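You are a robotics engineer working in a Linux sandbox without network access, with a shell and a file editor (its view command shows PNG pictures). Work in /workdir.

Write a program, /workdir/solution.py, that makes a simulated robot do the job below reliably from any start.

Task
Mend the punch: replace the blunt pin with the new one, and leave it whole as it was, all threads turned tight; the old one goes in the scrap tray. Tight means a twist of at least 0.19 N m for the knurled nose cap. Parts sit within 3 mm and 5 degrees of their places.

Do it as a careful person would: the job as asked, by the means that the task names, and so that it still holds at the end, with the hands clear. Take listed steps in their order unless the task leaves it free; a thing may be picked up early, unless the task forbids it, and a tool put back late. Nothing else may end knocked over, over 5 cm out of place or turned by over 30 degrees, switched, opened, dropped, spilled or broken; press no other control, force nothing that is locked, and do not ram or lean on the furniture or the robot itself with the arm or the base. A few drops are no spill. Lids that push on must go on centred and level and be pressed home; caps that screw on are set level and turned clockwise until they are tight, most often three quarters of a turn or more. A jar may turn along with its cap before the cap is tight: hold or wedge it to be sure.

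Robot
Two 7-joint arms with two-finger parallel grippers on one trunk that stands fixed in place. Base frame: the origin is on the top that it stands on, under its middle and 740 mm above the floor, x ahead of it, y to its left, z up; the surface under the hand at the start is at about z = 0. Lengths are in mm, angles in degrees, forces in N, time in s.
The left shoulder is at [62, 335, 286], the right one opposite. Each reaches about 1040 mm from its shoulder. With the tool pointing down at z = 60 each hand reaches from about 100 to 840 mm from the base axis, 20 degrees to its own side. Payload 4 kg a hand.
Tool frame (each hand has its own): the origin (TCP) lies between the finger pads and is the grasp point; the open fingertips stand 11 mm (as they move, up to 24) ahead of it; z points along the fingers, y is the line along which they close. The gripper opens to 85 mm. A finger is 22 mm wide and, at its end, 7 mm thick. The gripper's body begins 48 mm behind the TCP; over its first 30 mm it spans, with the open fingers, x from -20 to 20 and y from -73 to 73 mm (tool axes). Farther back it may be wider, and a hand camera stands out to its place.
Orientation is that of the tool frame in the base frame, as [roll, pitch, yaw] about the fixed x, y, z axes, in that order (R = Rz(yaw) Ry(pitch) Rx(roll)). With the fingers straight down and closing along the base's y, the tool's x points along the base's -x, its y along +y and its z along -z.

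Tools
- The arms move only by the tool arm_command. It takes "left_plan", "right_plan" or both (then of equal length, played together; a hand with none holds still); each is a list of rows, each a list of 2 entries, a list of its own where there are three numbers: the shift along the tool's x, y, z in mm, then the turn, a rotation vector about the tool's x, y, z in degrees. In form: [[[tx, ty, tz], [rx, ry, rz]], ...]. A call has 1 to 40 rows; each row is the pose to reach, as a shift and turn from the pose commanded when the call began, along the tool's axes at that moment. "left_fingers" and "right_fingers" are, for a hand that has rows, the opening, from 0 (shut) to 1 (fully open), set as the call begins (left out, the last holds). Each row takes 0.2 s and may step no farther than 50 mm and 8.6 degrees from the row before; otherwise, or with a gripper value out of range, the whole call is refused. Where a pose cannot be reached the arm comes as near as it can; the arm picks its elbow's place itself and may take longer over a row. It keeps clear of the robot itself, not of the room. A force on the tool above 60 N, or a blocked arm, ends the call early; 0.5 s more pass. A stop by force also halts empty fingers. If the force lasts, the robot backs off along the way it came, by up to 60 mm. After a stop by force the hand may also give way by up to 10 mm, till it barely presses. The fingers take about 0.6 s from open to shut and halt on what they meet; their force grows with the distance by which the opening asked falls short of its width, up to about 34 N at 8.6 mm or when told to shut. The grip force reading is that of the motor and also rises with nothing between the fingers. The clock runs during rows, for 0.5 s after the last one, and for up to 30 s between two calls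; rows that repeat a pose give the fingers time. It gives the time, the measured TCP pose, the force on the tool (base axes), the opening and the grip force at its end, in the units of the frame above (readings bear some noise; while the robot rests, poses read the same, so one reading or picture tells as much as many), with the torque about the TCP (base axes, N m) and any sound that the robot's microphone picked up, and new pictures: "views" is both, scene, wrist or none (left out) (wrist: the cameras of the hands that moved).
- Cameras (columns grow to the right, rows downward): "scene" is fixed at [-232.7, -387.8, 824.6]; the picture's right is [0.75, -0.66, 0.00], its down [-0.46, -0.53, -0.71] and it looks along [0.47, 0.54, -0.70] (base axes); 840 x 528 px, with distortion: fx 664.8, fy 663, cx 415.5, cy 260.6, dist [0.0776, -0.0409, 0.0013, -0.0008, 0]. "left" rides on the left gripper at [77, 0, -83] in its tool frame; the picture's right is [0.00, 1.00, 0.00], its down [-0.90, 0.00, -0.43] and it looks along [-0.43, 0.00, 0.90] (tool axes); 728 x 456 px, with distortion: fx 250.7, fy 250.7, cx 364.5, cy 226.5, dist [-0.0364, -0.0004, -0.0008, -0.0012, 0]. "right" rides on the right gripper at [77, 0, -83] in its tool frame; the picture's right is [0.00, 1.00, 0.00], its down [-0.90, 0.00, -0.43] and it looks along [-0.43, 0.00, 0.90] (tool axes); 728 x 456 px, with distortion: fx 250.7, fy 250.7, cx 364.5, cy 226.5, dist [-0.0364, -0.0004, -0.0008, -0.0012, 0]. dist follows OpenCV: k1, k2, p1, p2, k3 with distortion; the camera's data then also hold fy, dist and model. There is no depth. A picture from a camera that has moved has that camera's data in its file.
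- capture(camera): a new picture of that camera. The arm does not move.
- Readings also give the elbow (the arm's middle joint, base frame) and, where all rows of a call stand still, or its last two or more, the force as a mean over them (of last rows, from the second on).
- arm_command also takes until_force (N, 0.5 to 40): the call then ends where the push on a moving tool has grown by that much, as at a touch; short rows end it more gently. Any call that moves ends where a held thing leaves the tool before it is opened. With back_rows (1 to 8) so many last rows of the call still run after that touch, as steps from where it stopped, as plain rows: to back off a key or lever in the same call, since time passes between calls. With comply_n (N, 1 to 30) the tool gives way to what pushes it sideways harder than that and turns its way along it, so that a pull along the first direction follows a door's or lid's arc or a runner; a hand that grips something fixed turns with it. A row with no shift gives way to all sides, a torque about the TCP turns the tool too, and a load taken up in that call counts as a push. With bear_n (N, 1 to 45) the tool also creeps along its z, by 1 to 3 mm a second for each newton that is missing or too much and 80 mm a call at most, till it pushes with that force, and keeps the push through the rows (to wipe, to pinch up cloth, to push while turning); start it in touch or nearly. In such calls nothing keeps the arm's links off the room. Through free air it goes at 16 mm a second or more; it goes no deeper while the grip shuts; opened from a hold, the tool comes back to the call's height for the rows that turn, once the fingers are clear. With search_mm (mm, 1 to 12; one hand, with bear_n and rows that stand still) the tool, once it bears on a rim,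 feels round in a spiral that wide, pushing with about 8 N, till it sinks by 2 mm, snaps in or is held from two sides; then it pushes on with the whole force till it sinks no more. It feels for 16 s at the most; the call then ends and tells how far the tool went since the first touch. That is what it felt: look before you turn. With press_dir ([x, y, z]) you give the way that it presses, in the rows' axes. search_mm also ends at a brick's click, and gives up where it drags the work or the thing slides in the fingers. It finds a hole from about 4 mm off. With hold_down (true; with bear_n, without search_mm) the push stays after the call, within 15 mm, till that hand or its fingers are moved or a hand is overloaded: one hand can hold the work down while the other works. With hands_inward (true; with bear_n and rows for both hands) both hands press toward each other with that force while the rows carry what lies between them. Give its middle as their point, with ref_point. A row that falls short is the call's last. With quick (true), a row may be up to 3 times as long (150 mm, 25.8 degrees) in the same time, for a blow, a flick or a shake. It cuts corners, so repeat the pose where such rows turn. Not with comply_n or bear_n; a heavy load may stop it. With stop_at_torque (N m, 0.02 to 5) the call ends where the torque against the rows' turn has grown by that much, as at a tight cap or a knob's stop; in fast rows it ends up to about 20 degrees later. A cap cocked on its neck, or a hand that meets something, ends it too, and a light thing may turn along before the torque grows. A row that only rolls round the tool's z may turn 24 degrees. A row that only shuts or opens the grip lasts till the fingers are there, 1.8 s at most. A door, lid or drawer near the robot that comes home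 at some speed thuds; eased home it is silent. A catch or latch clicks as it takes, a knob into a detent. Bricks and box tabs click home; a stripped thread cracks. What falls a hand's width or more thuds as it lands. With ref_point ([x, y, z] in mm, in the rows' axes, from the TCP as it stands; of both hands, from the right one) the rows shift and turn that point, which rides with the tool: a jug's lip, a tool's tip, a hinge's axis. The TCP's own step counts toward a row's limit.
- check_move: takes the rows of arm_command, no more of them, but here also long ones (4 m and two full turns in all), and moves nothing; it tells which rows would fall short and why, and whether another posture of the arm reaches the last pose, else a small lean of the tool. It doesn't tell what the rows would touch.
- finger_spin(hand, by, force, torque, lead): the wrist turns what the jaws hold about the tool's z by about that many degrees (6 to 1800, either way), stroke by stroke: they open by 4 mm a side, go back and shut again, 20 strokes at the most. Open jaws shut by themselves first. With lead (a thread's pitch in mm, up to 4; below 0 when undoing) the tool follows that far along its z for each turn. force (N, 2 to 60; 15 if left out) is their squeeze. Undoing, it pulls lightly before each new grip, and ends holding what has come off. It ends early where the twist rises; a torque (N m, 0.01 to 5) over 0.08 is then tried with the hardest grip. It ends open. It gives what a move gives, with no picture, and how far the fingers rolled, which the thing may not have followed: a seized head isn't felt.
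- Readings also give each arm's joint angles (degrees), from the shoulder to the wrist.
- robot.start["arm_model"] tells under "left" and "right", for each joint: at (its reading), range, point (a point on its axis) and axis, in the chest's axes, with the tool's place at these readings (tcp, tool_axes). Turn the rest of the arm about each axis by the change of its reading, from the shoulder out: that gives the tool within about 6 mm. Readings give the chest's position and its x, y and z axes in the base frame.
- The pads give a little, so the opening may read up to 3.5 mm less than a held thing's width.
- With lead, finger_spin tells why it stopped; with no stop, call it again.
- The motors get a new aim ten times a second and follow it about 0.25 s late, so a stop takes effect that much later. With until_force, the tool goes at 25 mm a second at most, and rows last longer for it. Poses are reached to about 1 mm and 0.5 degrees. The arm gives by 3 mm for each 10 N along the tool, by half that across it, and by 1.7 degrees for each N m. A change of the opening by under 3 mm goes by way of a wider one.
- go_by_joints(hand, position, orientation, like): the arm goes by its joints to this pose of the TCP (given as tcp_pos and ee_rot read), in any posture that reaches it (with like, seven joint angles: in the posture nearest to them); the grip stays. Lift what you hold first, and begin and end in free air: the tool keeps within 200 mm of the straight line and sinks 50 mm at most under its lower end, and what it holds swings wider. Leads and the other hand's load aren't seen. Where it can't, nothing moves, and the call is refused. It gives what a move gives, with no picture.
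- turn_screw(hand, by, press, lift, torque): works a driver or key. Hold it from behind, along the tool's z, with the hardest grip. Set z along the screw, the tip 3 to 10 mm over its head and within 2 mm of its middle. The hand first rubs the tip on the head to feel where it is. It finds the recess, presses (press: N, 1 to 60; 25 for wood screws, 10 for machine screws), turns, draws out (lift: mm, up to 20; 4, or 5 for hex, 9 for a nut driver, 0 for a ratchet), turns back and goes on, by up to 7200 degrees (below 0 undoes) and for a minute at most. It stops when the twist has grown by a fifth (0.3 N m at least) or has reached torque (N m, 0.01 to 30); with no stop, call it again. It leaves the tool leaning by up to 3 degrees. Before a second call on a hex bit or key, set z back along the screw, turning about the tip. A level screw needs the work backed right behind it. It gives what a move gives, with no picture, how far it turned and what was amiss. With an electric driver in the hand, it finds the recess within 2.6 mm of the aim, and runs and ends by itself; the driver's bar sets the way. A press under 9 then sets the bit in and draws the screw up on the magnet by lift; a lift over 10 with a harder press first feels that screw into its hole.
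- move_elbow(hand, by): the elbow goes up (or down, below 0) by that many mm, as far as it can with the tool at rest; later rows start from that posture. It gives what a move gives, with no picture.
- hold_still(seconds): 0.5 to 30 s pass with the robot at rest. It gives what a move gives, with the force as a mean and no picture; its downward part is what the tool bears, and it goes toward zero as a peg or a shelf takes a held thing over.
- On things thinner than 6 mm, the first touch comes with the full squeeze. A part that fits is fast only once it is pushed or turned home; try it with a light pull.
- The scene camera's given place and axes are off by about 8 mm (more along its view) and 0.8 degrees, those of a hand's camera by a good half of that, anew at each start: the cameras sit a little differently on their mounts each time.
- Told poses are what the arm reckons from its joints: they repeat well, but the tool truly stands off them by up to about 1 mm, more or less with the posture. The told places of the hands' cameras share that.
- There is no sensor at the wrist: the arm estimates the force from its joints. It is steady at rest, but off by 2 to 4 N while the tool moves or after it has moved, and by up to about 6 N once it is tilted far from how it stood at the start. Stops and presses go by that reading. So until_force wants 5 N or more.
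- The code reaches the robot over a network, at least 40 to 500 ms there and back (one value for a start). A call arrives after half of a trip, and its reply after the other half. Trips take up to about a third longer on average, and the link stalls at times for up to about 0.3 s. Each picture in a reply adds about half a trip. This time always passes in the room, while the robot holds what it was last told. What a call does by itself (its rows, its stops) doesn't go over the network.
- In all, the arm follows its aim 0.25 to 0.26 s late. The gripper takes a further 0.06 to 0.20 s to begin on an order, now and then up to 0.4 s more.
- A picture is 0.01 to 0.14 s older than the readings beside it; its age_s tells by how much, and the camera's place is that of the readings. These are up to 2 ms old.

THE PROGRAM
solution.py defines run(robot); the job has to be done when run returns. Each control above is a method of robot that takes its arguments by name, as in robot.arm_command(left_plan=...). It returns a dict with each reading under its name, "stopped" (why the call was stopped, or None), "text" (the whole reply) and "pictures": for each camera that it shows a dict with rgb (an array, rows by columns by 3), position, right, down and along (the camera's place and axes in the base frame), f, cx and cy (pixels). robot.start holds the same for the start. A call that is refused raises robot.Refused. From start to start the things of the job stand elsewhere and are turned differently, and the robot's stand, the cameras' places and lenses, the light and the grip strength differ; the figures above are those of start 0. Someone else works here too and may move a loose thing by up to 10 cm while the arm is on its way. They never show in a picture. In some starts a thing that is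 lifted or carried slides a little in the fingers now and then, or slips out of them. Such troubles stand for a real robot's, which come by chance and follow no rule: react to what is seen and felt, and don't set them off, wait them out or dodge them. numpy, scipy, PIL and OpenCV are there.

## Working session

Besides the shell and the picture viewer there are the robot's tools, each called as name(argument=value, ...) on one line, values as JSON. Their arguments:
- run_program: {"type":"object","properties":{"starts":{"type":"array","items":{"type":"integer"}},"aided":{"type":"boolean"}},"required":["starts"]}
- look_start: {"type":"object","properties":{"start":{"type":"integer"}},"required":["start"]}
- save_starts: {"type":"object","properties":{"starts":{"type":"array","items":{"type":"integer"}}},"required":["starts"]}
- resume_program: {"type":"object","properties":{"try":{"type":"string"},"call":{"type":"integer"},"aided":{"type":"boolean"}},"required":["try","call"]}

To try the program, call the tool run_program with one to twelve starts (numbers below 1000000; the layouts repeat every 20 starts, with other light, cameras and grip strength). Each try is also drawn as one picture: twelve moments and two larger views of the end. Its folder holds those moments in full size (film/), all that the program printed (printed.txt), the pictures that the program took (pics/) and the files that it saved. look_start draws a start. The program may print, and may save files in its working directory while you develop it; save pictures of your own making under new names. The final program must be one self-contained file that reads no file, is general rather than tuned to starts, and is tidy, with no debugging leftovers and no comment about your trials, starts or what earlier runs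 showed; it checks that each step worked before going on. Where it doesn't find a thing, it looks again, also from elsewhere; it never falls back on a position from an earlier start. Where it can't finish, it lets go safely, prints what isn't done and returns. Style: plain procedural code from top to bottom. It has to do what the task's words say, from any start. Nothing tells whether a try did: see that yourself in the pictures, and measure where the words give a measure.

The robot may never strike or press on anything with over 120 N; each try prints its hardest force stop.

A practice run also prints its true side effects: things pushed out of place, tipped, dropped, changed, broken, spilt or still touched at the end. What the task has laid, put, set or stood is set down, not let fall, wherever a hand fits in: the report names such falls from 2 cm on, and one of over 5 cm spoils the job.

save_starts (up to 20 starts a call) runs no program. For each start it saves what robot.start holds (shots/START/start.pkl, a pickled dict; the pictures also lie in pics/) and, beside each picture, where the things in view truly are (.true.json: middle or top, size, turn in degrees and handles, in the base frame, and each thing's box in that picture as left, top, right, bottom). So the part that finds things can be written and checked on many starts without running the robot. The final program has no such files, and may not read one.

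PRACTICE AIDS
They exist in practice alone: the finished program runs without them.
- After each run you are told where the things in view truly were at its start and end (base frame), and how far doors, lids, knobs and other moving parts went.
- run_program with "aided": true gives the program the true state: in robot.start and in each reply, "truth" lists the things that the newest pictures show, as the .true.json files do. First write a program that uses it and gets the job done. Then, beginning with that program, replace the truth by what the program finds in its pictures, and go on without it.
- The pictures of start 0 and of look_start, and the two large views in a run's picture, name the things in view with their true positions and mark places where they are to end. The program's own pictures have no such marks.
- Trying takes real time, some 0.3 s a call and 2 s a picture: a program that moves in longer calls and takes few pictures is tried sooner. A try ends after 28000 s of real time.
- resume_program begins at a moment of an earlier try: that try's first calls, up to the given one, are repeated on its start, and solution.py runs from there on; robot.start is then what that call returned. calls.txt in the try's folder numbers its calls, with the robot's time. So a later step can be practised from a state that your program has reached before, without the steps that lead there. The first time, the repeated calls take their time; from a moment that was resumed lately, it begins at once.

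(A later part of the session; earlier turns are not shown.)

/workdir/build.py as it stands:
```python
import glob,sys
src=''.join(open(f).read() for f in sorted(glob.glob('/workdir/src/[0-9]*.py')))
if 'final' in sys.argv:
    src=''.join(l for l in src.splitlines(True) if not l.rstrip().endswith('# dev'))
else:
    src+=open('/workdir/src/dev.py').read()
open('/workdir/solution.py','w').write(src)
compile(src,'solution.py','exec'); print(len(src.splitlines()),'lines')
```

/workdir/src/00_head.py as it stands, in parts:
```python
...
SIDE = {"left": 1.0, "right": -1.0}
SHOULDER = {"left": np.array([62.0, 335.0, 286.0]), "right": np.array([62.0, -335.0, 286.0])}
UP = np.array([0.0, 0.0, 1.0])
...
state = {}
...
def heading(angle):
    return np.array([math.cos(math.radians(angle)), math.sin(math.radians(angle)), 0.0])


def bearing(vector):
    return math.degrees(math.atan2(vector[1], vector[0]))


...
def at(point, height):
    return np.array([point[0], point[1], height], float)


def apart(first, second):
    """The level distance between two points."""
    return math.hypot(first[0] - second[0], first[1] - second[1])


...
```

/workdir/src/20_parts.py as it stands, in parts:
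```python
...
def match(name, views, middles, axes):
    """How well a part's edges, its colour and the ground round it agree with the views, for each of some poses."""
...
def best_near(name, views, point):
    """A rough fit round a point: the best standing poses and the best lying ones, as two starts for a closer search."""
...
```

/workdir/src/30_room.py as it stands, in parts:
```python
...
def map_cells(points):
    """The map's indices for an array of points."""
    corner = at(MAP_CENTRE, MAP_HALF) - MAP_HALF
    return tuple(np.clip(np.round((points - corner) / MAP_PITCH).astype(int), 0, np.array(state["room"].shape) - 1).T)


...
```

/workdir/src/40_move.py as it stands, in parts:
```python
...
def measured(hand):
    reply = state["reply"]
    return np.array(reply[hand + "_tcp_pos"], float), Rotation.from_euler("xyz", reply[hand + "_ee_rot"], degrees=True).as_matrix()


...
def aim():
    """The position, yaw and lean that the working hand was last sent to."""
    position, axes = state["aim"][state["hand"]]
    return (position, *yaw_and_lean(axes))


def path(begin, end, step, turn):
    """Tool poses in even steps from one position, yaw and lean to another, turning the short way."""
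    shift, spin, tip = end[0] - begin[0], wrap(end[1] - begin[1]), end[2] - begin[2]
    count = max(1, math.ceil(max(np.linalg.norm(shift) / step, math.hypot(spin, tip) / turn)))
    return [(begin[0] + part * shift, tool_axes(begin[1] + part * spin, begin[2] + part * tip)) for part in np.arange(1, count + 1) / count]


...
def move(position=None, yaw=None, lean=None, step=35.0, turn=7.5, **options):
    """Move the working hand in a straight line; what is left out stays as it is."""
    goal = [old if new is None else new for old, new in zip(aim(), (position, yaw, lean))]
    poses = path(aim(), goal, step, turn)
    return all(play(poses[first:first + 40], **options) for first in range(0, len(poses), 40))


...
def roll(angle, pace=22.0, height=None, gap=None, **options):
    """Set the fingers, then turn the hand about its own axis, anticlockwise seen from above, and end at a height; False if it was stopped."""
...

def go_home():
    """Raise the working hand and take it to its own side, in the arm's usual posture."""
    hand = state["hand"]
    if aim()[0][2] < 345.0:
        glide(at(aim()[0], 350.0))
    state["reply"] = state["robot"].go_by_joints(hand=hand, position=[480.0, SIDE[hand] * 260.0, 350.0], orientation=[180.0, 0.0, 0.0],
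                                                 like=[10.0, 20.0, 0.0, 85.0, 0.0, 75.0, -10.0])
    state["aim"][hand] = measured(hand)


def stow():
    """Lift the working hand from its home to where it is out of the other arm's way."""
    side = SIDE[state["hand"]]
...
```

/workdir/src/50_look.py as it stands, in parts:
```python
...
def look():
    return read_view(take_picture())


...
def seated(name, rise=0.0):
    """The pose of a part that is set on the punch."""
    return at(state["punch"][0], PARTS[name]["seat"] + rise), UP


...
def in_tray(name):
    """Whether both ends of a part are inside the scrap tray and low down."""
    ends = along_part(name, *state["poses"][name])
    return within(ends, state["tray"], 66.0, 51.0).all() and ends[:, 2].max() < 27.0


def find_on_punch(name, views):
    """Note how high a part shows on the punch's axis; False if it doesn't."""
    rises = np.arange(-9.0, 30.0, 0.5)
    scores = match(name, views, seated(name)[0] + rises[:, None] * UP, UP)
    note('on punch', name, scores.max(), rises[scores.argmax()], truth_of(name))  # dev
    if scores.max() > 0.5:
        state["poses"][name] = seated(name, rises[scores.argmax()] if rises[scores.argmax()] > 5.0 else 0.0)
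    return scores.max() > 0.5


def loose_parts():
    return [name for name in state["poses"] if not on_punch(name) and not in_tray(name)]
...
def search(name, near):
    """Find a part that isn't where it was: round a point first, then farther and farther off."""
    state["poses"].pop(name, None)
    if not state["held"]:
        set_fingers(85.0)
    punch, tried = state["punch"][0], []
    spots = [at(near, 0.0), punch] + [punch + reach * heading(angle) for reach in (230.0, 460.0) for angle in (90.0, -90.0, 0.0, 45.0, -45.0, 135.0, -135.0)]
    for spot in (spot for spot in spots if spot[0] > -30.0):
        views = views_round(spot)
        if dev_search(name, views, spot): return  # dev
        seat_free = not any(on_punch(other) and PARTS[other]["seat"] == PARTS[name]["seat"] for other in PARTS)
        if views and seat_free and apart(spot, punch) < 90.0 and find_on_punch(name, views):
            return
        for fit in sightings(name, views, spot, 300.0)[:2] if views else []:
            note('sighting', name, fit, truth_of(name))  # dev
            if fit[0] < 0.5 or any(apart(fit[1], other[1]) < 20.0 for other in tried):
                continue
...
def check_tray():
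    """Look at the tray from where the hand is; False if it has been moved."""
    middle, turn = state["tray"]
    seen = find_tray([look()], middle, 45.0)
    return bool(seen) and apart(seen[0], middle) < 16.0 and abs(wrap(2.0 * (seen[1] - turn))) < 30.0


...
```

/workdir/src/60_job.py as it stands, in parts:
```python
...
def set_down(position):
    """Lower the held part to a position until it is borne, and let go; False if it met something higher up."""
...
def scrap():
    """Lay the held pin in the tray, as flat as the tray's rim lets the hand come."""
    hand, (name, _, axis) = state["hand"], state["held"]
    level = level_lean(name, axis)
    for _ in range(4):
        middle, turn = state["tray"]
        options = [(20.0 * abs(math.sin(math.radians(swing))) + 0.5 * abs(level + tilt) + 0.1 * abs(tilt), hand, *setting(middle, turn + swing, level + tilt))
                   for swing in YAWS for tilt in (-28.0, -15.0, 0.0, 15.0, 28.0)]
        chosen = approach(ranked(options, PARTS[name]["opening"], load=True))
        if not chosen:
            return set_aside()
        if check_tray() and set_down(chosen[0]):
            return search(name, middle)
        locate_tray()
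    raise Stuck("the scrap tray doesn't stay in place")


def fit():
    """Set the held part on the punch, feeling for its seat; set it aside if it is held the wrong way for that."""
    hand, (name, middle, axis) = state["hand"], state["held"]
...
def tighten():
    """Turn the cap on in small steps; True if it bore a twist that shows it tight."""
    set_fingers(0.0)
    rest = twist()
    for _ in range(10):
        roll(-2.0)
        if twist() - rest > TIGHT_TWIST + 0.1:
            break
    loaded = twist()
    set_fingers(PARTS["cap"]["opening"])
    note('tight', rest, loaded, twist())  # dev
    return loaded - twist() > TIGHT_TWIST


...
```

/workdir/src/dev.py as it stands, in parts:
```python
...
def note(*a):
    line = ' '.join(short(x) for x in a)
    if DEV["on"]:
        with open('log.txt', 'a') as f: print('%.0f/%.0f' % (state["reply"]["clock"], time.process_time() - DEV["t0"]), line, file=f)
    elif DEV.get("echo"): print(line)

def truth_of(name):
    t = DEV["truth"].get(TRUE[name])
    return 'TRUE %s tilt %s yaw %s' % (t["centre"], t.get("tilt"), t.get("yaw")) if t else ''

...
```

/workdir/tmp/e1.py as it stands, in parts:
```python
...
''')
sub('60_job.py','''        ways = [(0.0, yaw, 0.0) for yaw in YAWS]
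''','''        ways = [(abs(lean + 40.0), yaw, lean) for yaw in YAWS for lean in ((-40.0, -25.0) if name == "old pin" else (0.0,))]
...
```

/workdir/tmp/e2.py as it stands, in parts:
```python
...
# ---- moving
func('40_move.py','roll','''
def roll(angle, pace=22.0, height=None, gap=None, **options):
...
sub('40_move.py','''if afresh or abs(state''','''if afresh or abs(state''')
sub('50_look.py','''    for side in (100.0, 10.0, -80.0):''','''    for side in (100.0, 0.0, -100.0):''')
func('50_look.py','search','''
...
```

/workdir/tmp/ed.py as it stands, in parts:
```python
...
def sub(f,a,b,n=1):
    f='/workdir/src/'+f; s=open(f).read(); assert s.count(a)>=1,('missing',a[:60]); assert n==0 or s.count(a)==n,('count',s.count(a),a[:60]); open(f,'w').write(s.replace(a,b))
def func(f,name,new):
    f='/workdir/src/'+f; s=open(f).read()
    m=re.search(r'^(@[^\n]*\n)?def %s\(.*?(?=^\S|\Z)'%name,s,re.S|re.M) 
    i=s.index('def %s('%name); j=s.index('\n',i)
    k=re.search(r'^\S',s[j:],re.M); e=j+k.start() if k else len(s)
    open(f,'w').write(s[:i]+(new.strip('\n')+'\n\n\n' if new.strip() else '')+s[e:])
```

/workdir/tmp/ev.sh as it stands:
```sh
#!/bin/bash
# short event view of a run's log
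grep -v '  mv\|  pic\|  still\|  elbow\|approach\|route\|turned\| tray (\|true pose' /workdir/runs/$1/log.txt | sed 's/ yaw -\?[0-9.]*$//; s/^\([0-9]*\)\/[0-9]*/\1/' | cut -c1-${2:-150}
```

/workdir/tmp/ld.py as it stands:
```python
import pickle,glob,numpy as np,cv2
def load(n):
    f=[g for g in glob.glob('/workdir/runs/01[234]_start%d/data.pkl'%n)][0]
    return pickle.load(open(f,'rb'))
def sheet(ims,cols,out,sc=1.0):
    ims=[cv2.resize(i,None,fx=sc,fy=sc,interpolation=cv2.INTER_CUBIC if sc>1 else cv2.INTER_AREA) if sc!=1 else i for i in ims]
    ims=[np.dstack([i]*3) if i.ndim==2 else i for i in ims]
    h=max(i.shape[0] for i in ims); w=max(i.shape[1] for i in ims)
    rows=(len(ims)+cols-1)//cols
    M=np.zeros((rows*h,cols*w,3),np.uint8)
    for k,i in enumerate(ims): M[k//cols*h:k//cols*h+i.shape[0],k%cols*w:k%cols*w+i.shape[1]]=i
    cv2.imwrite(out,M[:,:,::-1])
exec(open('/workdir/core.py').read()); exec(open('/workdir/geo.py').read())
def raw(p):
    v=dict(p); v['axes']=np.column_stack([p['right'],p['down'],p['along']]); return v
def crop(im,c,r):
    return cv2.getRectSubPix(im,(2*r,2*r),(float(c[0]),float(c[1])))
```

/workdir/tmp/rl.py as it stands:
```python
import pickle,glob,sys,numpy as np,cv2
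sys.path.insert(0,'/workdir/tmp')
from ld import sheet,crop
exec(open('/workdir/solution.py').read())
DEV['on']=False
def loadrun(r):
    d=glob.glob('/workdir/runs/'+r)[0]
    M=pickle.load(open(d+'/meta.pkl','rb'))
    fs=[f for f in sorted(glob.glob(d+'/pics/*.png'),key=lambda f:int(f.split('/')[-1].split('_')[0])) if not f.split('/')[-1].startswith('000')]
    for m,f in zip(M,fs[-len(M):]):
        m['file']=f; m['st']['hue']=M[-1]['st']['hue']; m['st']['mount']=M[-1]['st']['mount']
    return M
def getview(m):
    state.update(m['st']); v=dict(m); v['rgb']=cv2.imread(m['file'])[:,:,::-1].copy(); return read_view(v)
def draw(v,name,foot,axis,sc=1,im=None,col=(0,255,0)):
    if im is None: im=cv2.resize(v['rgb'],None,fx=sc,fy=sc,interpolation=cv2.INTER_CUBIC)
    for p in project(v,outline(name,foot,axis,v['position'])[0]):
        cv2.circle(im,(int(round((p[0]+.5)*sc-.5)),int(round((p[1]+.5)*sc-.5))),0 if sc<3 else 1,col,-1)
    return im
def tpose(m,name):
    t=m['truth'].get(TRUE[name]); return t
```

```bash
cd /workdir && cat > tmp/t10.py <<'E'
exec(open('/workdir/tmp/rl.py').read())
name,st=pickle.load(open('/workdir/tmp/case_32_20.pkl','rb')); state.update(st)
M=loadrun('021_start32'); print([ (t['name'],t['centre'],t.get('size'),t.get('yaw')) for t in M[3]['truth'].values() if 'leaf' in t['name']])
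R=state['room'].astype(np.float32); H=(R<=0).sum(2)*4
im=cv2.applyColorMap(np.clip(H*0.85,0,255).astype(np.uint8),cv2.COLORMAP_JET)[:,:,::-1].copy()
i,j,_=map_cells(np.array([[438.,100,0]])); cv2.circle(im,(int(j[0]),int(i[0])),4,(255,255,255),1)
im=cv2.resize(im[::-1,::-1],None,fx=2,fy=2,interpolation=cv2.INTER_NEAREST)
S=pickle.load(open('/workdir/runs/021_start32/searches.pkl','rb'))[20]
vs=[getview(M[k])['rgb'] for k in S['idx']]
sheet([im]+vs,2,'/workdir/tmp/a.png')
for x in range(380,620,12): print(x,H[map_cells(np.array([[x,100.,0]]))[:2]],end=' ')
E
python tmp/t10.py
```

```text
[('marking punch leaflet', [534.0, -21.0, 133.0], [420.0, 193.0, 265.0], -92.0)]
380 [0] 392 [0] 404 [0] 416 [0] 428 [0] 440 [0] 452 [88] 464 [172] 476 [236] 488 [236] 500 [272] 512 [304] 524 [304] 536 [304] 548 [304] 560 [304] 572 [304] 584 [304] 596 [272] 608 [236] 
```

View /workdir/tmp/a.png

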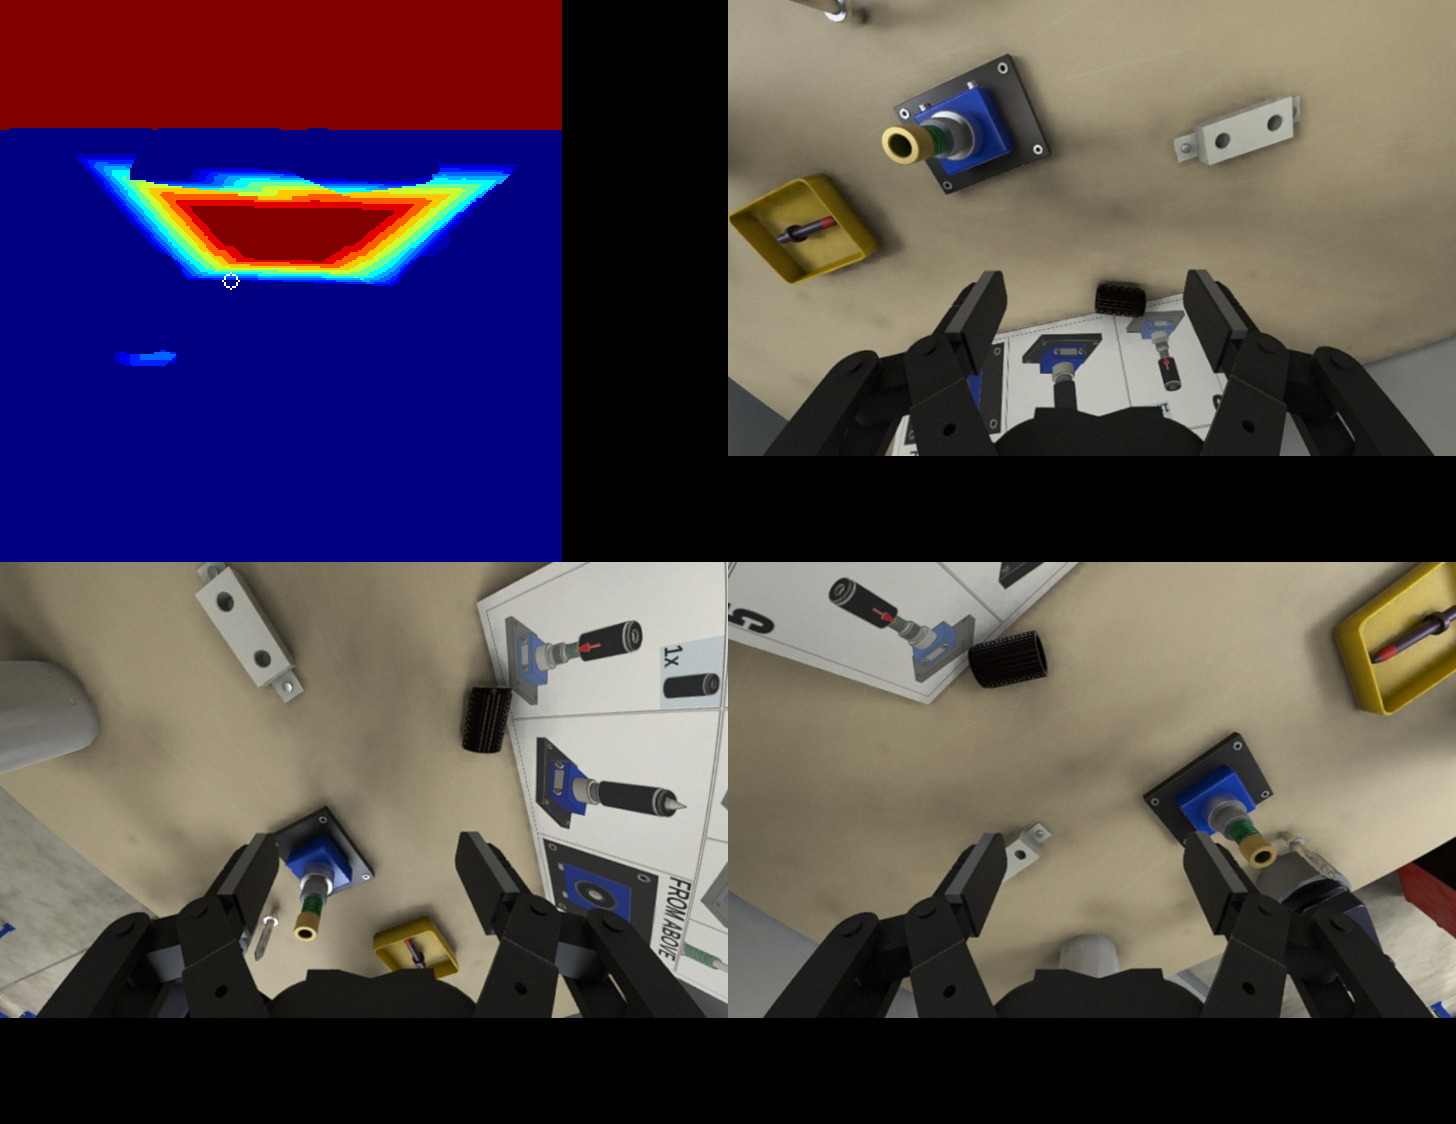

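```bash
cd /workdir && echo '{"offset": 4}' > tmp/dev.json && python build.py && python - <<'E'
# crude undefined-name check
import ast,builtins
t=ast.parse(open('/workdir/solution.py').read())
defs={n.id for n in ast.walk(t) if isinstance(n,ast.Name) and isinstance(n.ctx,ast.Store)}|{n.name for n in ast.walk(t) if isinstance(n,(ast.FunctionDef,ast.ClassDef))}|{a.arg for n in ast.walk(t) if isinstance(n,ast.arguments) for a in n.args+n.kwonlyargs+[x for x in (n.vararg,n.kwarg) if x]}|{(a.asname or a.name) for n in ast.walk(t) if isinstance(n,(ast.Import,ast.ImportFrom)) for a in n.names}|{n.name for n in ast.walk(t) if isinstance(n,ast.ExceptHandler)}
uses={n.id for n in ast.walk(t) if isinstance(n,ast.Name) and isinstance(n.ctx,ast.Load)}
print('undefined',uses-defs-set(dir(builtins))); print('unused',[n.name for n in t.body if isinstance(n,ast.FunctionDef) and n.name not in uses])
E
cat > tmp/chk.py <<'E'
import ast,builtins
t=ast.parse(open('/workdir/solution.py').read())
defs={n.id for n in ast.walk(t) if isinstance(n,ast.Name) and isinstance(n.ctx,ast.Store)}|{n.name for n in ast.walk(t) if isinstance(n,(ast.FunctionDef,ast.ClassDef))}|{a.arg for n in ast.walk(t) if isinstance(n,ast.arguments) for a in n.args+n.kwonlyargs+[x for x in (n.vararg,n.kwarg) if x]}|{(a.asname or a.name) for n in ast.walk(t) if isinstance(n,(ast.Import,ast.ImportFrom)) for a in n.names}|{n.name for n in ast.walk(t) if isinstance(n,ast.ExceptHandler)}
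uses={n.id for n in ast.walk(t) if isinstance(n,ast.Name) and isinstance(n.ctx,ast.Load)}
print('undefined',uses-defs-set(dir(builtins))); print('unused',[n.name for n in t.body if isinstance(n,ast.FunctionDef) and n.name not in uses],[x.id for n in t.body if isinstance(n,ast.Assign) for g in n.targets for x in ast.walk(g) if isinstance(x,ast.Name) and x.id not in uses])
E
```

```text
1544 lines
undefined set()
unused ['run']
```

run_program(starts=[51,52,57,59], aided=true)

```text
start 51: the program ran to its end; ended at 596 s after 368 calls; force stops 0; side effects: none; picture: runs/022_start51/film.png
truly, at the start (base frame, mm): new pin middle [482.0, -3.0, 40.0], turned -97.0 degrees; knurled nose cap middle [470.0, -97.0, 94.0], turned 0.0 degrees; blunt pin middle [470.0, -97.0, 97.0], turned 0.0 degrees; scrap tray top [710.0, -72.0, 4.0], turned 0.0 degrees; marking punch leaflet middle [452.0, 187.0, 133.0], turned -8.0 degrees; scrap tray middle [710.0, -72.0, 14.0], turned 0.0 degrees
truly, at the end (base frame, mm): new pin middle [470.0, -97.0, 97.0], turned -97.0 degrees; knurled nose cap middle [470.0, -97.0, 94.0], turned 179.0 degrees; blunt pin middle [707.0, -58.0, 13.0], turned -90.0 degrees; scrap tray top [710.0, -72.0, 4.0], turned 0.0 degrees; marking punch leaflet middle [452.0, 187.0, 133.0], turned -8.0 degrees; scrap tray middle [710.0, -72.0, 14.0], turned 0.0 degrees
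The punch is mended and the old pin is in the scrap tray.

start 52: the program ran to its end; ended at 519 s after 307 calls; force stops 0; side effects: none; picture: runs/022_start52/film.png
truly, at the start (base frame, mm): new pin middle [82.0, -20.0, 40.0], turned 161.0 degrees; knurled nose cap middle [203.0, 30.0, 94.0], turned -90.0 degrees; blunt pin middle [203.0, 30.0, 97.0], turned -90.0 degrees; scrap tray top [228.0, -210.0, 4.0], turned -90.0 degrees; marking punch leaflet middle [534.0, -21.0, 133.0], turned -92.0 degrees; scrap tray middle [228.0, -210.0, 14.0], turned -90.0 degrees
truly, at the end (base frame, mm): new pin middle [203.0, 30.0, 97.0], turned 160.0 degrees; knurled nose cap middle [203.0, 30.0, 94.0], turned -100.0 degrees; blunt pin middle [239.0, -208.0, 13.0], turned -166.0 degrees; scrap tray top [228.0, -210.0, 4.0], turned -90.0 degrees; scrap tray middle [228.0, -210.0, 14.0], turned -90.0 degrees; marking punch leaflet middle [534.0, -21.0, 133.0], turned -92.0 degrees
The punch is mended and the old pin is in the scrap tray.

start 57: the program ran to its end; ended at 314 s after 159 calls; force stops 0; side effects: none; picture: runs/022_start57/film.png
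truly, at the start (base frame, mm): new pin middle [237.0, -1.0, 40.0], turned -128.0 degrees; knurled nose cap middle [253.0, -70.0, 94.0], turned -90.0 degrees; blunt pin middle [253.0, -70.0, 97.0], turned -90.0 degrees; scrap tray top [278.0, -310.0, 4.0], turned -90.0 degrees; marking punch leaflet middle [568.0, -26.0, 133.0], turned -75.0 degrees; scrap tray middle [278.0, -310.0, 14.0], turned -90.0 degrees
truly, at the end (base frame, mm): new pin middle [237.0, -1.0, 40.0], turned -128.0 degrees; green die spring middle [414.0, -190.0, 11.0], turned -90.0 degrees; bronze guide bush middle [354.0, 49.0, 8.0], turned -30.0 degrees; knurled nose cap middle [366.0, -70.0, 19.0], turned 57.0 degrees; blunt pin middle [275.0, -306.0, 13.0], turned 6.0 degrees; scrap tray top [278.0, -310.0, 4.0], turned -90.0 degrees; scrap tray middle [278.0, -310.0, 14.0], turned -90.0 degrees; marking punch leaflet middle [568.0, -26.0, 133.0], turned -75.0 degrees
Stopped: the arm didn't get where it was sent. Not done: scrap the old pin; fit the new pin; fit the spring; fit the bush; fit the cap; tighten the cap.

start 59: the program ran to its end; ended at 286 s after 150 calls; force stops 0; side effects: none; picture: runs/022_start59/film.png
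truly, at the start (base frame, mm): new pin middle [222.0, 234.0, 9.0], turned -129.0 degrees; knurled nose cap middle [203.0, -70.0, 94.0], turned -90.0 degrees; blunt pin middle [203.0, -70.0, 97.0], turned -90.0 degrees; scrap tray top [228.0, -310.0, 4.0], turned -90.0 degrees; marking punch leaflet middle [551.0, -209.0, 133.0], turned -81.0 degrees; scrap tray middle [228.0, -310.0, 14.0], turned -90.0 degrees
truly, at the end (base frame, mm): green die spring middle [203.0, 68.0, 11.0], turned -90.0 degrees; bronze guide bush middle [343.0, 49.0, 8.0], turned -96.0 degrees; knurled nose cap middle [323.0, -70.0, 29.0], turned -94.0 degrees; blunt pin middle [234.0, -309.0, 13.0], turned 176.0 degrees; scrap tray top [228.0, -310.0, 4.0], turned -90.0 degrees; scrap tray middle [228.0, -310.0, 14.0], turned -90.0 degrees; marking punch leaflet middle [551.0, -209.0, 133.0], turned -81.0 degrees
Stopped: the arm didn't get where it was sent. Not done: scrap the old pin; fit the new pin; fit the spring; fit the bush; fit the cap; tighten the cap.
```

```bash
cd /workdir; for r in 57 59; do echo == $r; grep -n -B14 STUCK runs/022_start$r/log.txt | cut -c1-330; done
```

```text
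== 57
155-294/13   mv l [279.0 -288.2 37.3] [-90 23] e [-0.50 -1.18 7.1] F [-1.50 0.90 1.50] Tz -0.07 g 11.5 j [60 51 -11 85 -2 24 27] {'until_force': 6} (stopped in row 10 (left hand): the force on the tool changed by as much as was asked; the commanded pose now lies on the row's line, as far along as the tool got)
156-297/13   mv l [278.5 -289.4 44.4] [-90 22] e [-0.10 0.40 0.20] F [0.80 1.00 0.10] Tz -0.21 g 27.7 j [60 51 -11 84 -2 25 26] {'left_fingers': 0.32941176470588235} 
157-299/13   mv l [278.8 -258.3 118.0] [-90 22] e [0.17 0.40 0.27] F [-0.50 1.20 -1.10] Tz -0.15 g 27.7 j [57 42 -12 88 -2 30 27]  
158-301/13   mv l [278.8 -258.3 118.0] [-90 22] e [0.17 -0.00 0.17] F [0.00 -0.10 0.00] Tz -0.14 g 85.3 j [57 42 -12 88 -2 30 27] {'left_fingers': 1.0} 
159-301/13 approach left 91.7 [296.6 -301.4 178.0] 28.6 0.00
160-304/13   mv l [287.7 -279.9 148.0] [-31 11] e [-0.20 -0.83 -0.62] F [-0.70 -0.50 0.90] Tz -0.05 g 85.3 j [82 49 18 63 -7 61 -37]  
161-306/13   mv l [296.6 -301.4 178.0] [29 0] e [0.13 -0.86 0.10] F [-0.60 -0.20 -0.90] Tz -0.02 g 85.3 j [76 60 25 33 -21 90 -91]  
162-306/13   pic 24
163-306/13 route ([259.2 -314.0 178.0] -171.4 0.00) hort: row 11, 12, 13, 14 (row 11: joint 7 at its end (1 is at the shoulder); short by 1.
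164-306/13 route ([259.4 -307.0 178.0] -191.4 0.00) hort: row 10, 11, 12, 13, 14 (row 10: joint 7 at its end (1 is at the shoulder); short b
165-306/13 route ([261.4 -320.6 178.0] -151.4 0.00) hort: row 10, 11, 12, 13 (row 10: joint 7 at its end (1 is at the shoulder); short by 1.
166-306/13 route ([259.4 -307.0 215.0] -191.4 0.00) hort: row 10, 11, 12, 13, 14 (row 10: joint 7 at its end (1 is at the shoulder); short b
167-309/13   mv l [296.6 -301.9 350.0] [29 0] e [-0.03 -0.43 -87.5] F [-1.10 -1.10 0.70] Tz 0.02 g 85.3 j [70 66 25 2 -24 113 -98]  (left hand out of reach, approached as far as the arm can: row 3 (row 3: joint 4 at its end (1 is at the shoulder); short by 19.0 mm and 0.0 degrees))
168-310/13   mv l [296.6 -301.9 350.0] [29 0] e [-0.63 -0.03 -83.6] F [-1.30 -0.90 -0.30] Tz -0.05 g 85.3 j [70 66 25 1 -24 113 -98] {'until_force': 15} (left hand out of reach, approached as far as the arm can: row 1 (row 1: joint 4 at its end (1 is at the shoulder); short by 25.0 mm and 0.0 degrees))
169:310/13 STUCK the arm didn't get where it was sent
== 59
146-264/12   mv l [228.0 -288.4 37.1] [-90 23] e [0.10 -0.15 6.7] F [1.20 2.60 -0.30] Tz 0.15 g 11.5 j [79 49 12 90 -40 25 52] {'until_force': 6} (stopped in row 10 (left hand): the force on the tool changed by as much as was asked; the commanded pose now lies on the row's line, as far along as the tool got)
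147-266/12   mv l [228.1 -288.5 43.8] [-90 22] e [-0.60 0.60 -0.10] F [3.9 1.90 -0.80] Tz 0.00 g 28.3 j [79 49 13 89 -40 26 51] {'left_fingers': 0.32941176470588235} 
148-268/12   mv l [228.0 -257.5 118.0] [-90 22] e [-0.39 -1.42 0.54] F [1.80 -0.20 -0.70] Tz -0.06 g 28.3 j [80 39 16 93 -35 32 48]  
149-270/12   mv l [228.0 -257.5 118.0] [-90 22] e [-0.29 -1.02 0.24] F [1.90 0.00 -0.50] Tz -0.01 g 85.0 j [80 40 16 93 -35 32 48] {'left_fingers': 1.0} 
150-270/12 approach left 87.6 [246.2 -302.7 178.0] 24.4 0.00
151-272/12   mv l [237.1 -280.1 148.0] [-33 11] e [-0.30 -0.89 0.22] F [2.20 -0.60 -0.80] Tz 0.14 g 85.0 j [99 52 48 68 -32 65 -23]  
152-274/12   mv l [246.2 -302.7 178.0] [24 0] e [-0.21 -1.87 -1.00] F [1.90 0.00 0.40] Tz 0.06 g 85.0 j [88 61 54 41 -44 92 -81]  
153-274/12   pic 23
154-274/12 approach left 101.9 [226.1 -330.9 178.0] -95.6 0.00
155-277/12   mv l [236.1 -317.3 177.8] [-36 0] e [-0.78 -0.41 0.55] F [0.80 0.10 -1.70] Tz 0.14 g 85.0 j [86 62 45 35 -38 92 -26]  
156-279/12   mv l [226.1 -330.9 178.0] [-96 -1] e [-0.15 -0.50 -0.90] F [1.60 1.00 -2.30] Tz 0.15 g 85.0 j [83 63 35 28 -30 94 28]  
157-279/12   pic 24
158-282/12   mv l [226.0 -331.2 350.0] [-96 -1] e [-0.18 0.25 -102.6] F [1.00 1.00 -0.10] Tz 0.17 g 85.0 j [77 67 36 2 -35 112 21]  (left hand out of reach, approached as far as the arm can: row 3 (row 3: joint 4 at its end (1 is at the shoulder); short by 34.0 mm and 0.0 degrees))
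159-283/12   mv l [226.0 -331.2 350.0] [-96 0] e [-0.48 1.45 -97.4] F [1.00 0.00 -1.10] Tz 0.09 g 85.0 j [77 67 36 2 -35 112 21] {'until_force': 15} (left hand out of reach, approached as far as the arm can: row 1 (row 1: joint 4 at its end (1 is at the shoulder); short by 29.0 mm and 0.0 degrees))
160:283/12 STUCK the arm didn't get where it was sent
```

```bash
cd /workdir && for r in 51 52; do echo == $r; tmp/ev.sh 022_start$r 170; grep turned runs/022_start$r/log.txt | cut -d' ' -f3- | tr '\n' '|'; done
```

```text
== 51
0 ===== find the punch, the tray and the new pin
70 calibrate right 6 ([-4.2 -4.0 -0.35 -0.60 0.23 -0.07] [470.8 -98.1 0.00] 0.26) TRUE [470.0, -97.0, 94.0] tilt 0
70 SEARCH new pin [470.8 -98.1 0.00] (5 6 7 8 9 10 11 12 13 14 15) ((482.0 -3.0 40.0) 0 -97.0)
70 first sight ((0.78 [482.0 -4.1 40.0] [0.00 0.00 1.00]) (0.51 [638.4 -74.5 8.7] [0.04 -0.99 -0.10])) TRUE [482.0, -3.0, 40.0] tilt 0
105 SEARCH new pin [482.0 -4.1 0.00] (16 17 18) ((482.0 -3.0 40.0) 0 -97.0)
105 sighting new pin (1.02 [483.1 -4.3 40.0] [0.00 0.00 1.00]) TRUE [482.0, -3.0, 40.0] tilt 0
105 ===== take the cap off
205 confirm cap 1.15 [472.5 -219.1 29.0] [0.00 0.00 1.00] shift [1.30 -1.30 0.00] TRUE [472.0, -219.0, 29.0] tilt 0
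205 ===== take the bush off
234 confirm bush 1.27 [330.2 -98.0 8.0] [0.00 0.00 1.00] shift [-0.70 0.00 0.00] TRUE [330.0, -98.0, 8.0] tilt 0
234 ===== take the spring off
265 confirm spring 1.25 [591.8 -237.0 11.0] [0.00 0.00 1.00] shift [0.70 1.60 0.00] TRUE [591.0, -238.0, 11.0] tilt 0
265 ===== scrap the old pin
303 SEARCH old pin [711.0 -71.0 0.00] () None
317 SEARCH old pin [470.8 -98.1 0.00] (26 27 28) ((707.0 -58.0 13.0) 95 -90.0)
317 on punch old pin 0.04 4.5 TRUE [707.0, -58.0, 13.0] tilt 95
317 sighting old pin (1.06 [707.8 -59.6 15.3] [-1.00 -0.02 -0.04]) TRUE [707.0, -58.0, 13.0] tilt 95
317   closer old pin (1.06 [707.8 -59.6 15.3] [-1.00 -0.02 -0.04]) TRUE [707.0, -58.0, 13.0] tilt 95
317 ===== fit the new pin
324 confirm new pin 0.99 [483.1 -4.0 40.0] [0.00 0.00 1.00] shift [0.00 0.30 0.00] TRUE [482.0, -3.0, 40.0] tilt 0
328 confirm new pin 1.03 [483.4 -5.9 40.0] [0.00 0.00 1.00] shift [0.38 -1.88 0.00] TRUE [482.0, -3.0, 40.0] tilt 0
334 OFFSET new pin [-0.98 3.6 -0.00]
350 fit new pin [1.39 -5.4 0.61]
352 on punch new pin 0.44 0.00 TRUE [470.0, -97.0, 97.0] tilt 0
376 SEARCH new pin [470.8 -98.1 0.00] (33 34 35) ((470.0 -97.0 97.0) 0 -97.0)
376 on punch new pin 0.49 -0.50 TRUE [470.0, -97.0, 97.0] tilt 0
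376 sighting new pin (0.61 [635.7 -66.6 8.7] [0.18 0.98 -0.10]) TRUE [470.0, -97.0, 97.0] tilt 0
391   closer new pin (0.44 [638.4 -73.8 8.7] [0.01 -1.00 -0.10]) TRUE [470.0, -97.0, 97.0] tilt 0
391 sighting new pin (0.34 [438.4 -236.8 8.7] [0.45 0.89 -0.10]) TRUE [470.0, -97.0, 97.0] tilt 0
414 SEARCH new pin [470.8 -98.1 0.00] (39 40 41) ((470.0 -97.0 97.0) 0 -97.0)
414 on punch new pin 0.53 -0.50 TRUE [470.0, -97.0, 97.0] tilt 0
414 ===== fit the spring
418 confirm spring 1.20 [592.4 -239.4 11.0] [0.00 0.00 1.00] shift [0.60 -2.40 0.00] TRUE [591.0, -238.0, 11.0] tilt 0
424 confirm spring 1.03 [593.1 -240.5 11.0] [0.00 0.00 1.00] shift [0.67 -1.12 0.00] TRUE [591.0, -238.0, 11.0] tilt 0
432 OFFSET spring [1.00 -3.7 0.00]
440 fit spring [-0.38 0.75 0.40]
443 on punch spring 0.69 -8.0 TRUE [471.0, -98.0, 91.0] tilt 0
443 ===== fit the bush
448 confirm bush 1.09 [331.4 -98.9 8.0] [0.00 0.00 1.00] shift [1.20 -0.90 0.00] TRUE [330.0, -98.0, 8.0] tilt 0
454 confirm bush 1.05 [332.2 -99.7 8.0] [0.00 0.00 1.00] shift [0.75 -0.75 0.00] TRUE [330.0, -98.0, 8.0] tilt 0
461 OFFSET bush [-0.81 3.0 -0.00]
468 fit bush [0.44 -2.26 0.70]
471 on punch bush 0.65 -3.5 TRUE [470.0, -97.0, 110.0] tilt 0
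471 ===== fit the cap
476 confirm cap 0.87 [474.0 -221.8 29.0] [0.00 0.00 1.00] shift [1.50 -2.70 0.00] TRUE [472.0, -219.0, 29.0] tilt 0
481 confirm cap 0.88 [474.4 -221.5 29.0] [0.00 0.00 1.00] shift [0.38 0.38 0.00] TRUE [472.0, -219.0, 29.0] tilt 0
488 OFFSET cap [0.95 -3.5 0.00]
497 fit cap [-0.58 1.38 0.10]
500 on punch cap 0.81 -2.50 TRUE [470.0, -97.0, 100.0] tilt 0
500 ===== tighten the cap
593 tight -0.10 0.37 -0.21
594 down [0.72 0.53] TRUE [470.0, -97.0, 94.0] tilt 0
0 True 6.0 -0.06|1 True 5.3 -0.24|2 True 4.7 -0.10|3 True 4.0 -0.09|4 True 3.3 -0.16|5 True 2.67 -0.04|6 True 2.00 -0.12|7 True 1.33 0.07|8 True 0.67 0.16|9 False 0.00 -0.17|== 52
0 ===== find the punch, the tray and the new pin
68 calibrate right 6 ([-3.1 -0.22 -9.8 0.70 0.13 0.34] [203.6 29.5 0.00] 89.9) TRUE [203.0, 30.0, 94.0] tilt 0
68 SEARCH new pin [203.6 29.5 0.00] (5 6 7 8 9 10 11 12 13 14 15) ((82.0 -20.0 40.0) 0 161.0)
68 first sight ((1.14 [82.4 -20.4 40.0] [0.00 0.00 1.00]) (0.62 [-75.6 388.4 8.7] [-0.29 0.95 -0.10])) TRUE [82.0, -20.0, 40.0] tilt 0
68 ===== take the cap off
162 confirm cap 1.28 [324.0 28.0 29.0] [0.00 0.00 1.00] shift [0.00 -1.00 0.00] TRUE [324.0, 28.0, 29.0] tilt 0
162 ===== take the bush off
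190 confirm bush 1.33 [203.7 169.1 8.0] [0.00 0.00 1.00] shift [-0.60 -0.70 0.00] TRUE [203.0, 170.0, 8.0] tilt 0
190 ===== take the spring off
221 confirm spring 1.27 [342.8 149.1 11.0] [0.00 0.00 1.00] shift [-1.00 -0.30 0.00] TRUE [343.0, 150.0, 11.0] tilt 0
221 ===== scrap the old pin
281 SEARCH old pin [228.0 -212.0 0.00] (23 24 25) ((239.0 -208.0 13.0) 95 -166.0)
281 sighting old pin (0.95 [239.7 -208.4 12.7] [-0.02 1.00 -0.10]) TRUE [239.0, -208.0, 13.0] tilt 95
281 ===== fit the new pin
288 confirm new pin 1.11 [82.7 -20.7 40.0] [0.00 0.00 1.00] shift [0.30 -0.30 0.00] TRUE [82.0, -20.0, 40.0] tilt 0
298 OFFSET new pin [-3.6 -0.00 -0.00]
310 fit new pin [3.6 0.23 0.50]
313 on punch new pin 0.69 -1.00 TRUE [203.0, 30.0, 97.0] tilt 0
313 ===== fit the spring
318 confirm spring 1.27 [345.2 148.8 11.0] [0.00 0.00 1.00] shift [2.40 -0.30 0.00] TRUE [343.0, 150.0, 11.0] tilt 0
324 confirm spring 1.22 [345.2 149.2 11.0] [0.00 0.00 1.00] shift [0.00 0.38 0.00] TRUE [343.0, 150.0, 11.0] tilt 0
330 OFFSET spring [-3.4 -0.00 -0.00]
338 fit spring [3.7 0.13 0.10]
341 on punch spring 0.72 -3.0 TRUE [202.0, 30.0, 91.0] tilt 0
341 ===== fit the bush
346 confirm bush 1.26 [204.6 169.1 8.0] [0.00 0.00 1.00] shift [0.90 0.00 0.00] TRUE [203.0, 170.0, 8.0] tilt 0
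352 confirm bush -0.11 [206.4 168.0 8.0] [0.00 0.00 1.00] shift [1.88 -1.12 0.00] TRUE [227.0, 226.0, 8.0] tilt 0
374 SEARCH bush [204.6 169.1 0.00] (35 36 37) ((227.0 226.0 8.0) 0 -89.0)
374 sighting bush (1.27 [227.3 225.5 8.0] [0.00 0.00 -1.00]) TRUE [227.0, 226.0, 8.0] tilt 0
379 confirm bush 1.32 [227.3 226.1 8.0] [0.00 0.00 -1.00] shift [0.00 0.60 0.00] TRUE [227.0, 226.0, 8.0] tilt 0
385 confirm bush 1.38 [227.6 226.1 8.0] [0.00 0.00 -1.00] shift [0.38 0.00 0.00] TRUE [227.0, 226.0, 8.0] tilt 0
392 OFFSET bush [-2.34 -2.34 -0.00]
399 fit bush [0.78 1.53 0.30]
402 on punch bush 0.82 0.00 TRUE [203.0, 30.0, 110.0] tilt 0
402 ===== fit the cap
406 confirm cap 1.36 [325.2 28.0 29.0] [0.00 0.00 1.00] shift [1.20 0.00 0.00] TRUE [324.0, 28.0, 29.0] tilt 0
411 confirm cap 1.40 [325.2 28.1 29.0] [0.00 0.00 1.00] shift [0.00 0.07 0.00] TRUE [324.0, 28.0, 29.0] tilt 0
418 OFFSET cap [2.06 2.06 0.00]
427 fit cap [-1.80 -0.74 0.20]
429 on punch cap 1.15 0.50 TRUE [203.0, 30.0, 100.0] tilt 0
429 ===== tighten the cap
516 tight -0.10 0.47 -0.11
518 down [0.92 0.60] TRUE [203.0, 30.0, 94.0] tilt 0
0 True 6.0 -0.08|1 True 5.3 -0.18|2 True 4.7 -0.21|3 True 4.0 -0.06|4 True 3.3 -0.13|5 True 2.67 -0.17|6 True 2.00 -0.23|7 True 1.33 0.05|8 True 0.67 -0.01|9 False 0.00 -0.17|
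```

```bash
cd /workdir && tail -17 runs/022_start52/log.txt | cut -c1-260; tail -17 runs/022_start51/log.txt | head -12 | cut -c1-260
```

```text
492/19   mv r [203.6 29.5 108.3] [-11 0] e [-1.42 0.93 -0.15] F [-2.10 1.20 1.00] Tz 0.05 g 35.5 j [112 42 69 116 -49 57 -30] {'stop_at_torque': 0.3, 'right_fingers': 0.0} 
492/19 turned 7 True 1.33 0.05
496/19   mv r [203.6 29.5 108.7] [149 0] e [0.28 -0.27 -0.68] F [-0.80 0.00 0.20] Tz -0.20 g 52.3 j [37 35 -44 113 34 46 48] {'right_fingers': 0.611764705882353} 
503/19   mv r [203.6 29.5 107.7] [-11 0] e [-0.12 0.63 0.42] F [-1.60 2.30 2.00] Tz -0.01 g 35.5 j [68 27 0 114 0 39 -79] {'stop_at_torque': 0.3, 'right_fingers': 0.0} 
503/19 turned 8 True 0.67 -0.01
507/19   mv r [203.6 29.5 108.0] [149 0] e [0.28 0.43 -0.61] F [0.20 -0.90 1.30] Tz -0.04 g 52.3 j [24 52 -74 113 57 64 25] {'right_fingers': 0.611764705882353} 
510/19   mv r [203.6 29.5 107.0] [123 0] e [-0.02 0.83 0.59] F [-0.20 0.20 1.20] Tz -0.17 g 36.0 j [26 48 -68 113 53 59 4] {'stop_at_torque': 0.3, 'right_fingers': 0.0} (stopped in row 9 (right hand): the torque grew by the amount asked; the commanded pose is 
510/19 turned 9 False 0.00 -0.17
512/19   mv r [203.6 30.3 108.0] [149 0] e [0.20 -0.30 -0.11] F [-0.70 1.00 0.70] Tz -0.11 g 52.3 j [24 52 -74 113 57 64 26] {'right_fingers': 0.611764705882353} 
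514/19   mv r [203.6 30.3 108.0] [149 0] e [0.40 -0.40 0.09] F [-0.70 0.80 0.30] Tz -0.10 g 36.5 j [24 52 -74 112 57 64 26] {'right_fingers': 0.0} 
515/19   mv r [203.6 30.3 108.0] [148 0] e [0.20 -0.30 0.09] F [-1.10 0.70 -0.10] Tz 0.47 g 36.5 j [24 52 -74 113 57 64 25]  
516/19   mv r [203.6 30.3 108.0] [147 0] e [0.20 -0.30 0.09] F [-1.30 0.50 0.30] Tz -0.11 g 52.1 j [24 51 -73 113 57 64 24] {'right_fingers': 0.611764705882353} 
516/19 tight -0.10 0.47 -0.11
518/19   mv r [203.5 30.3 153.0] [147 0] e [0.07 0.04 0.49] F [-0.20 -0.10 0.00] Tz -0.29 g 52.1 j [22 48 -78 109 51 68 28]  
518/19   pic 46
518/19 down [0.92 0.60] TRUE [203.0, 30.0, 94.0] tilt 0 yaw -100.0
519/19   mv r [203.5 30.3 260.0] [147 0] e [0.27 -0.46 0.10] F [-0.10 0.80 1.20] Tz -0.12 g 52.1 j [18 41 -87 98 41 82 36]  
579/25   mv r [470.8 -98.1 107.7] [-79 0] e [-0.90 1.72 0.22] F [-1.00 3.9 1.20] Tz 0.16 g 36.8 j [27 35 -4 98 3 47 -111] {'stop_at_torque': 0.3, 'right_fingers': 0.0} 
579/25 turned 8 True 0.67 0.16
583/25   mv r [470.8 -98.1 108.0] [80 0] e [0.40 0.22 -0.11] F [0.40 0.90 1.30] Tz -0.08 g 52.4 j [-8 56 -68 96 56 68 5] {'right_fingers': 0.611764705882353} 
585/25   mv r [470.8 -98.1 107.0] [73 0] e [-0.80 0.02 1.19] F [-1.30 1.80 0.90] Tz -0.17 g 36.0 j [-7 54 -66 96 54 67 -1] {'stop_at_torque': 0.3, 'right_fingers': 0.0} (stopped in row 6 (right hand): the torque grew by the amount asked; the commanded pose is 
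585/25 turned 9 False 0.00 -0.17
587/25   mv r [470.0 -98.1 108.0] [80 0] e [-0.10 0.10 0.29] F [-0.20 0.60 0.90] Tz -0.10 g 52.4 j [-7 55 -67 96 55 68 5] {'right_fingers': 0.611764705882353} 
588/25   mv r [470.0 -98.1 108.0] [80 0] e [0.10 0.00 0.19] F [0.60 0.90 1.10] Tz -0.10 g 36.4 j [-7 55 -67 96 55 68 5] {'right_fingers': 0.0} 
589/25   mv r [470.0 -98.1 108.0] [78 0] e [0.10 0.20 0.19] F [0.40 0.90 0.90] Tz -0.01 g 36.4 j [-7 55 -67 96 54 67 4]  
590/25   mv r [470.0 -98.1 108.0] [76 0] e [0.00 0.00 0.19] F [0.60 0.20 1.10] Tz -0.09 g 36.0 j [-7 54 -66 96 54 67 2]  
590/25   mv r [470.0 -98.1 108.0] [75 0] e [0.00 0.20 0.19] F [0.70 0.40 0.80] Tz 0.02 g 35.6 j [-7 54 -66 96 54 67 1]  
591/25   mv r [470.0 -98.1 108.0] [73 0] e [0.00 0.40 0.19] F [0.90 0.50 1.00] Tz 0.37 g 36.0 j [-7 54 -66 96 54 67 -1]  
593/25   mv r [470.0 -98.1 108.0] [72 0] e [0.00 0.20 -0.01] F [0.40 0.50 0.80] Tz -0.21 g 52.4 j [-7 54 -66 97 54 67 -2] {'right_fingers': 0.611764705882353} 
```

```bash
cd /workdir && python - <<'E'
import sys,re; sys.path.insert(0,'/workdir/tmp')
from ed import *
func('40_move.py','go_home','''
def go_home():
    """Raise the working hand, at an easy distance from its shoulder, and take it to its own side in the arm's usual posture."""
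    hand, (position, yaw, lean) = state["hand"], aim()
    if position[2] < 345.0:
        move(at(position, max(position[2], 220.0)))
        reach = np.clip(apart(position, SHOULDER[hand]), 200.0, 470.0)
        move(at(SHOULDER[hand], 350.0) + reach * heading(bearing(position - SHOULDER[hand])), yaw, 0.0)
    state["reply"] = state["robot"].go_by_joints(hand=hand, position=[480.0, SIDE[hand] * 260.0, 350.0], orientation=[180.0, 0.0, 0.0],
                                                 like=[10.0, 20.0, 0.0, 85.0, 0.0, 75.0, -10.0])
    state["aim"][hand] = measured(hand)
''')
func('50_look.py','find_on_punch','''
def find_on_punch(name, views):
    """Note how high a part shows on the punch's axis, taking it as seated where in doubt; False if it doesn't show."""
    shifts = np.array(list(itertools.product((-1.2, 0.0, 1.2), (-1.2, 0.0, 1.2), np.arange(-3.0, 30.0, 0.5))))
    scores = match(name, views, seated(name)[0] + shifts, UP) - 0.1 * (shifts[:, 2] > 5.0)
    rise, shown = shifts[scores.argmax(), 2], scores.max() > (0.33 if "pin" in name else 0.5)
    note('on punch', name, scores.max(), rise, truth_of(name))  # dev
    if shown:
        state["poses"][name] = seated(name, rise if rise > 5.0 else 0.0)
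    return shown
''')
sub('50_look.py','''    spots = [at(near, 0.0), punch] + [punch + reach * heading(angle) for reach in (230.0, 460.0) for angle in (90.0, -90.0, 0.0, 45.0, -45.0, 135.0, -135.0)]
    for spot in (spot for spot in spots if spot[0] > -30.0):
''','''    spots = [punch] + [punch + reach * heading(angle) for reach in (230.0, 460.0) for angle in (90.0, -90.0, 0.0, 45.0, -45.0, 135.0, -135.0)]
    for spot in [at(near, 0.0)] + [spot for spot in spots if spot[0] > -30.0 and apart(spot, near) > 60.0]:
''')
sub('60_job.py','''        if check_tray() and set_down(chosen[0]):
            return search(name, middle)
''','''        if check_tray() and set_down(chosen[0]):
            score, *pose = best_near(name, [look()], state["poses"][name][0])[1]
            state["poses"][name] = pose
            note('in tray', score, pose, truth_of(name))  # dev
            if score < 0.7 or not in_tray(name):
                search(name, middle)
            return
''')
sub('60_job.py','''    for _ in range(10):
        roll(-2.0)''','''    for _ in range(14):
        roll(-1.5)''')
E
echo '{"drop": 0.6, "drops each": 1, "skip tighten": true, "go on": true}' > tmp/dev.json; python build.py; python tmp/chk.py
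```

```text
1552 lines
undefined set()
unused ['run'] []
```

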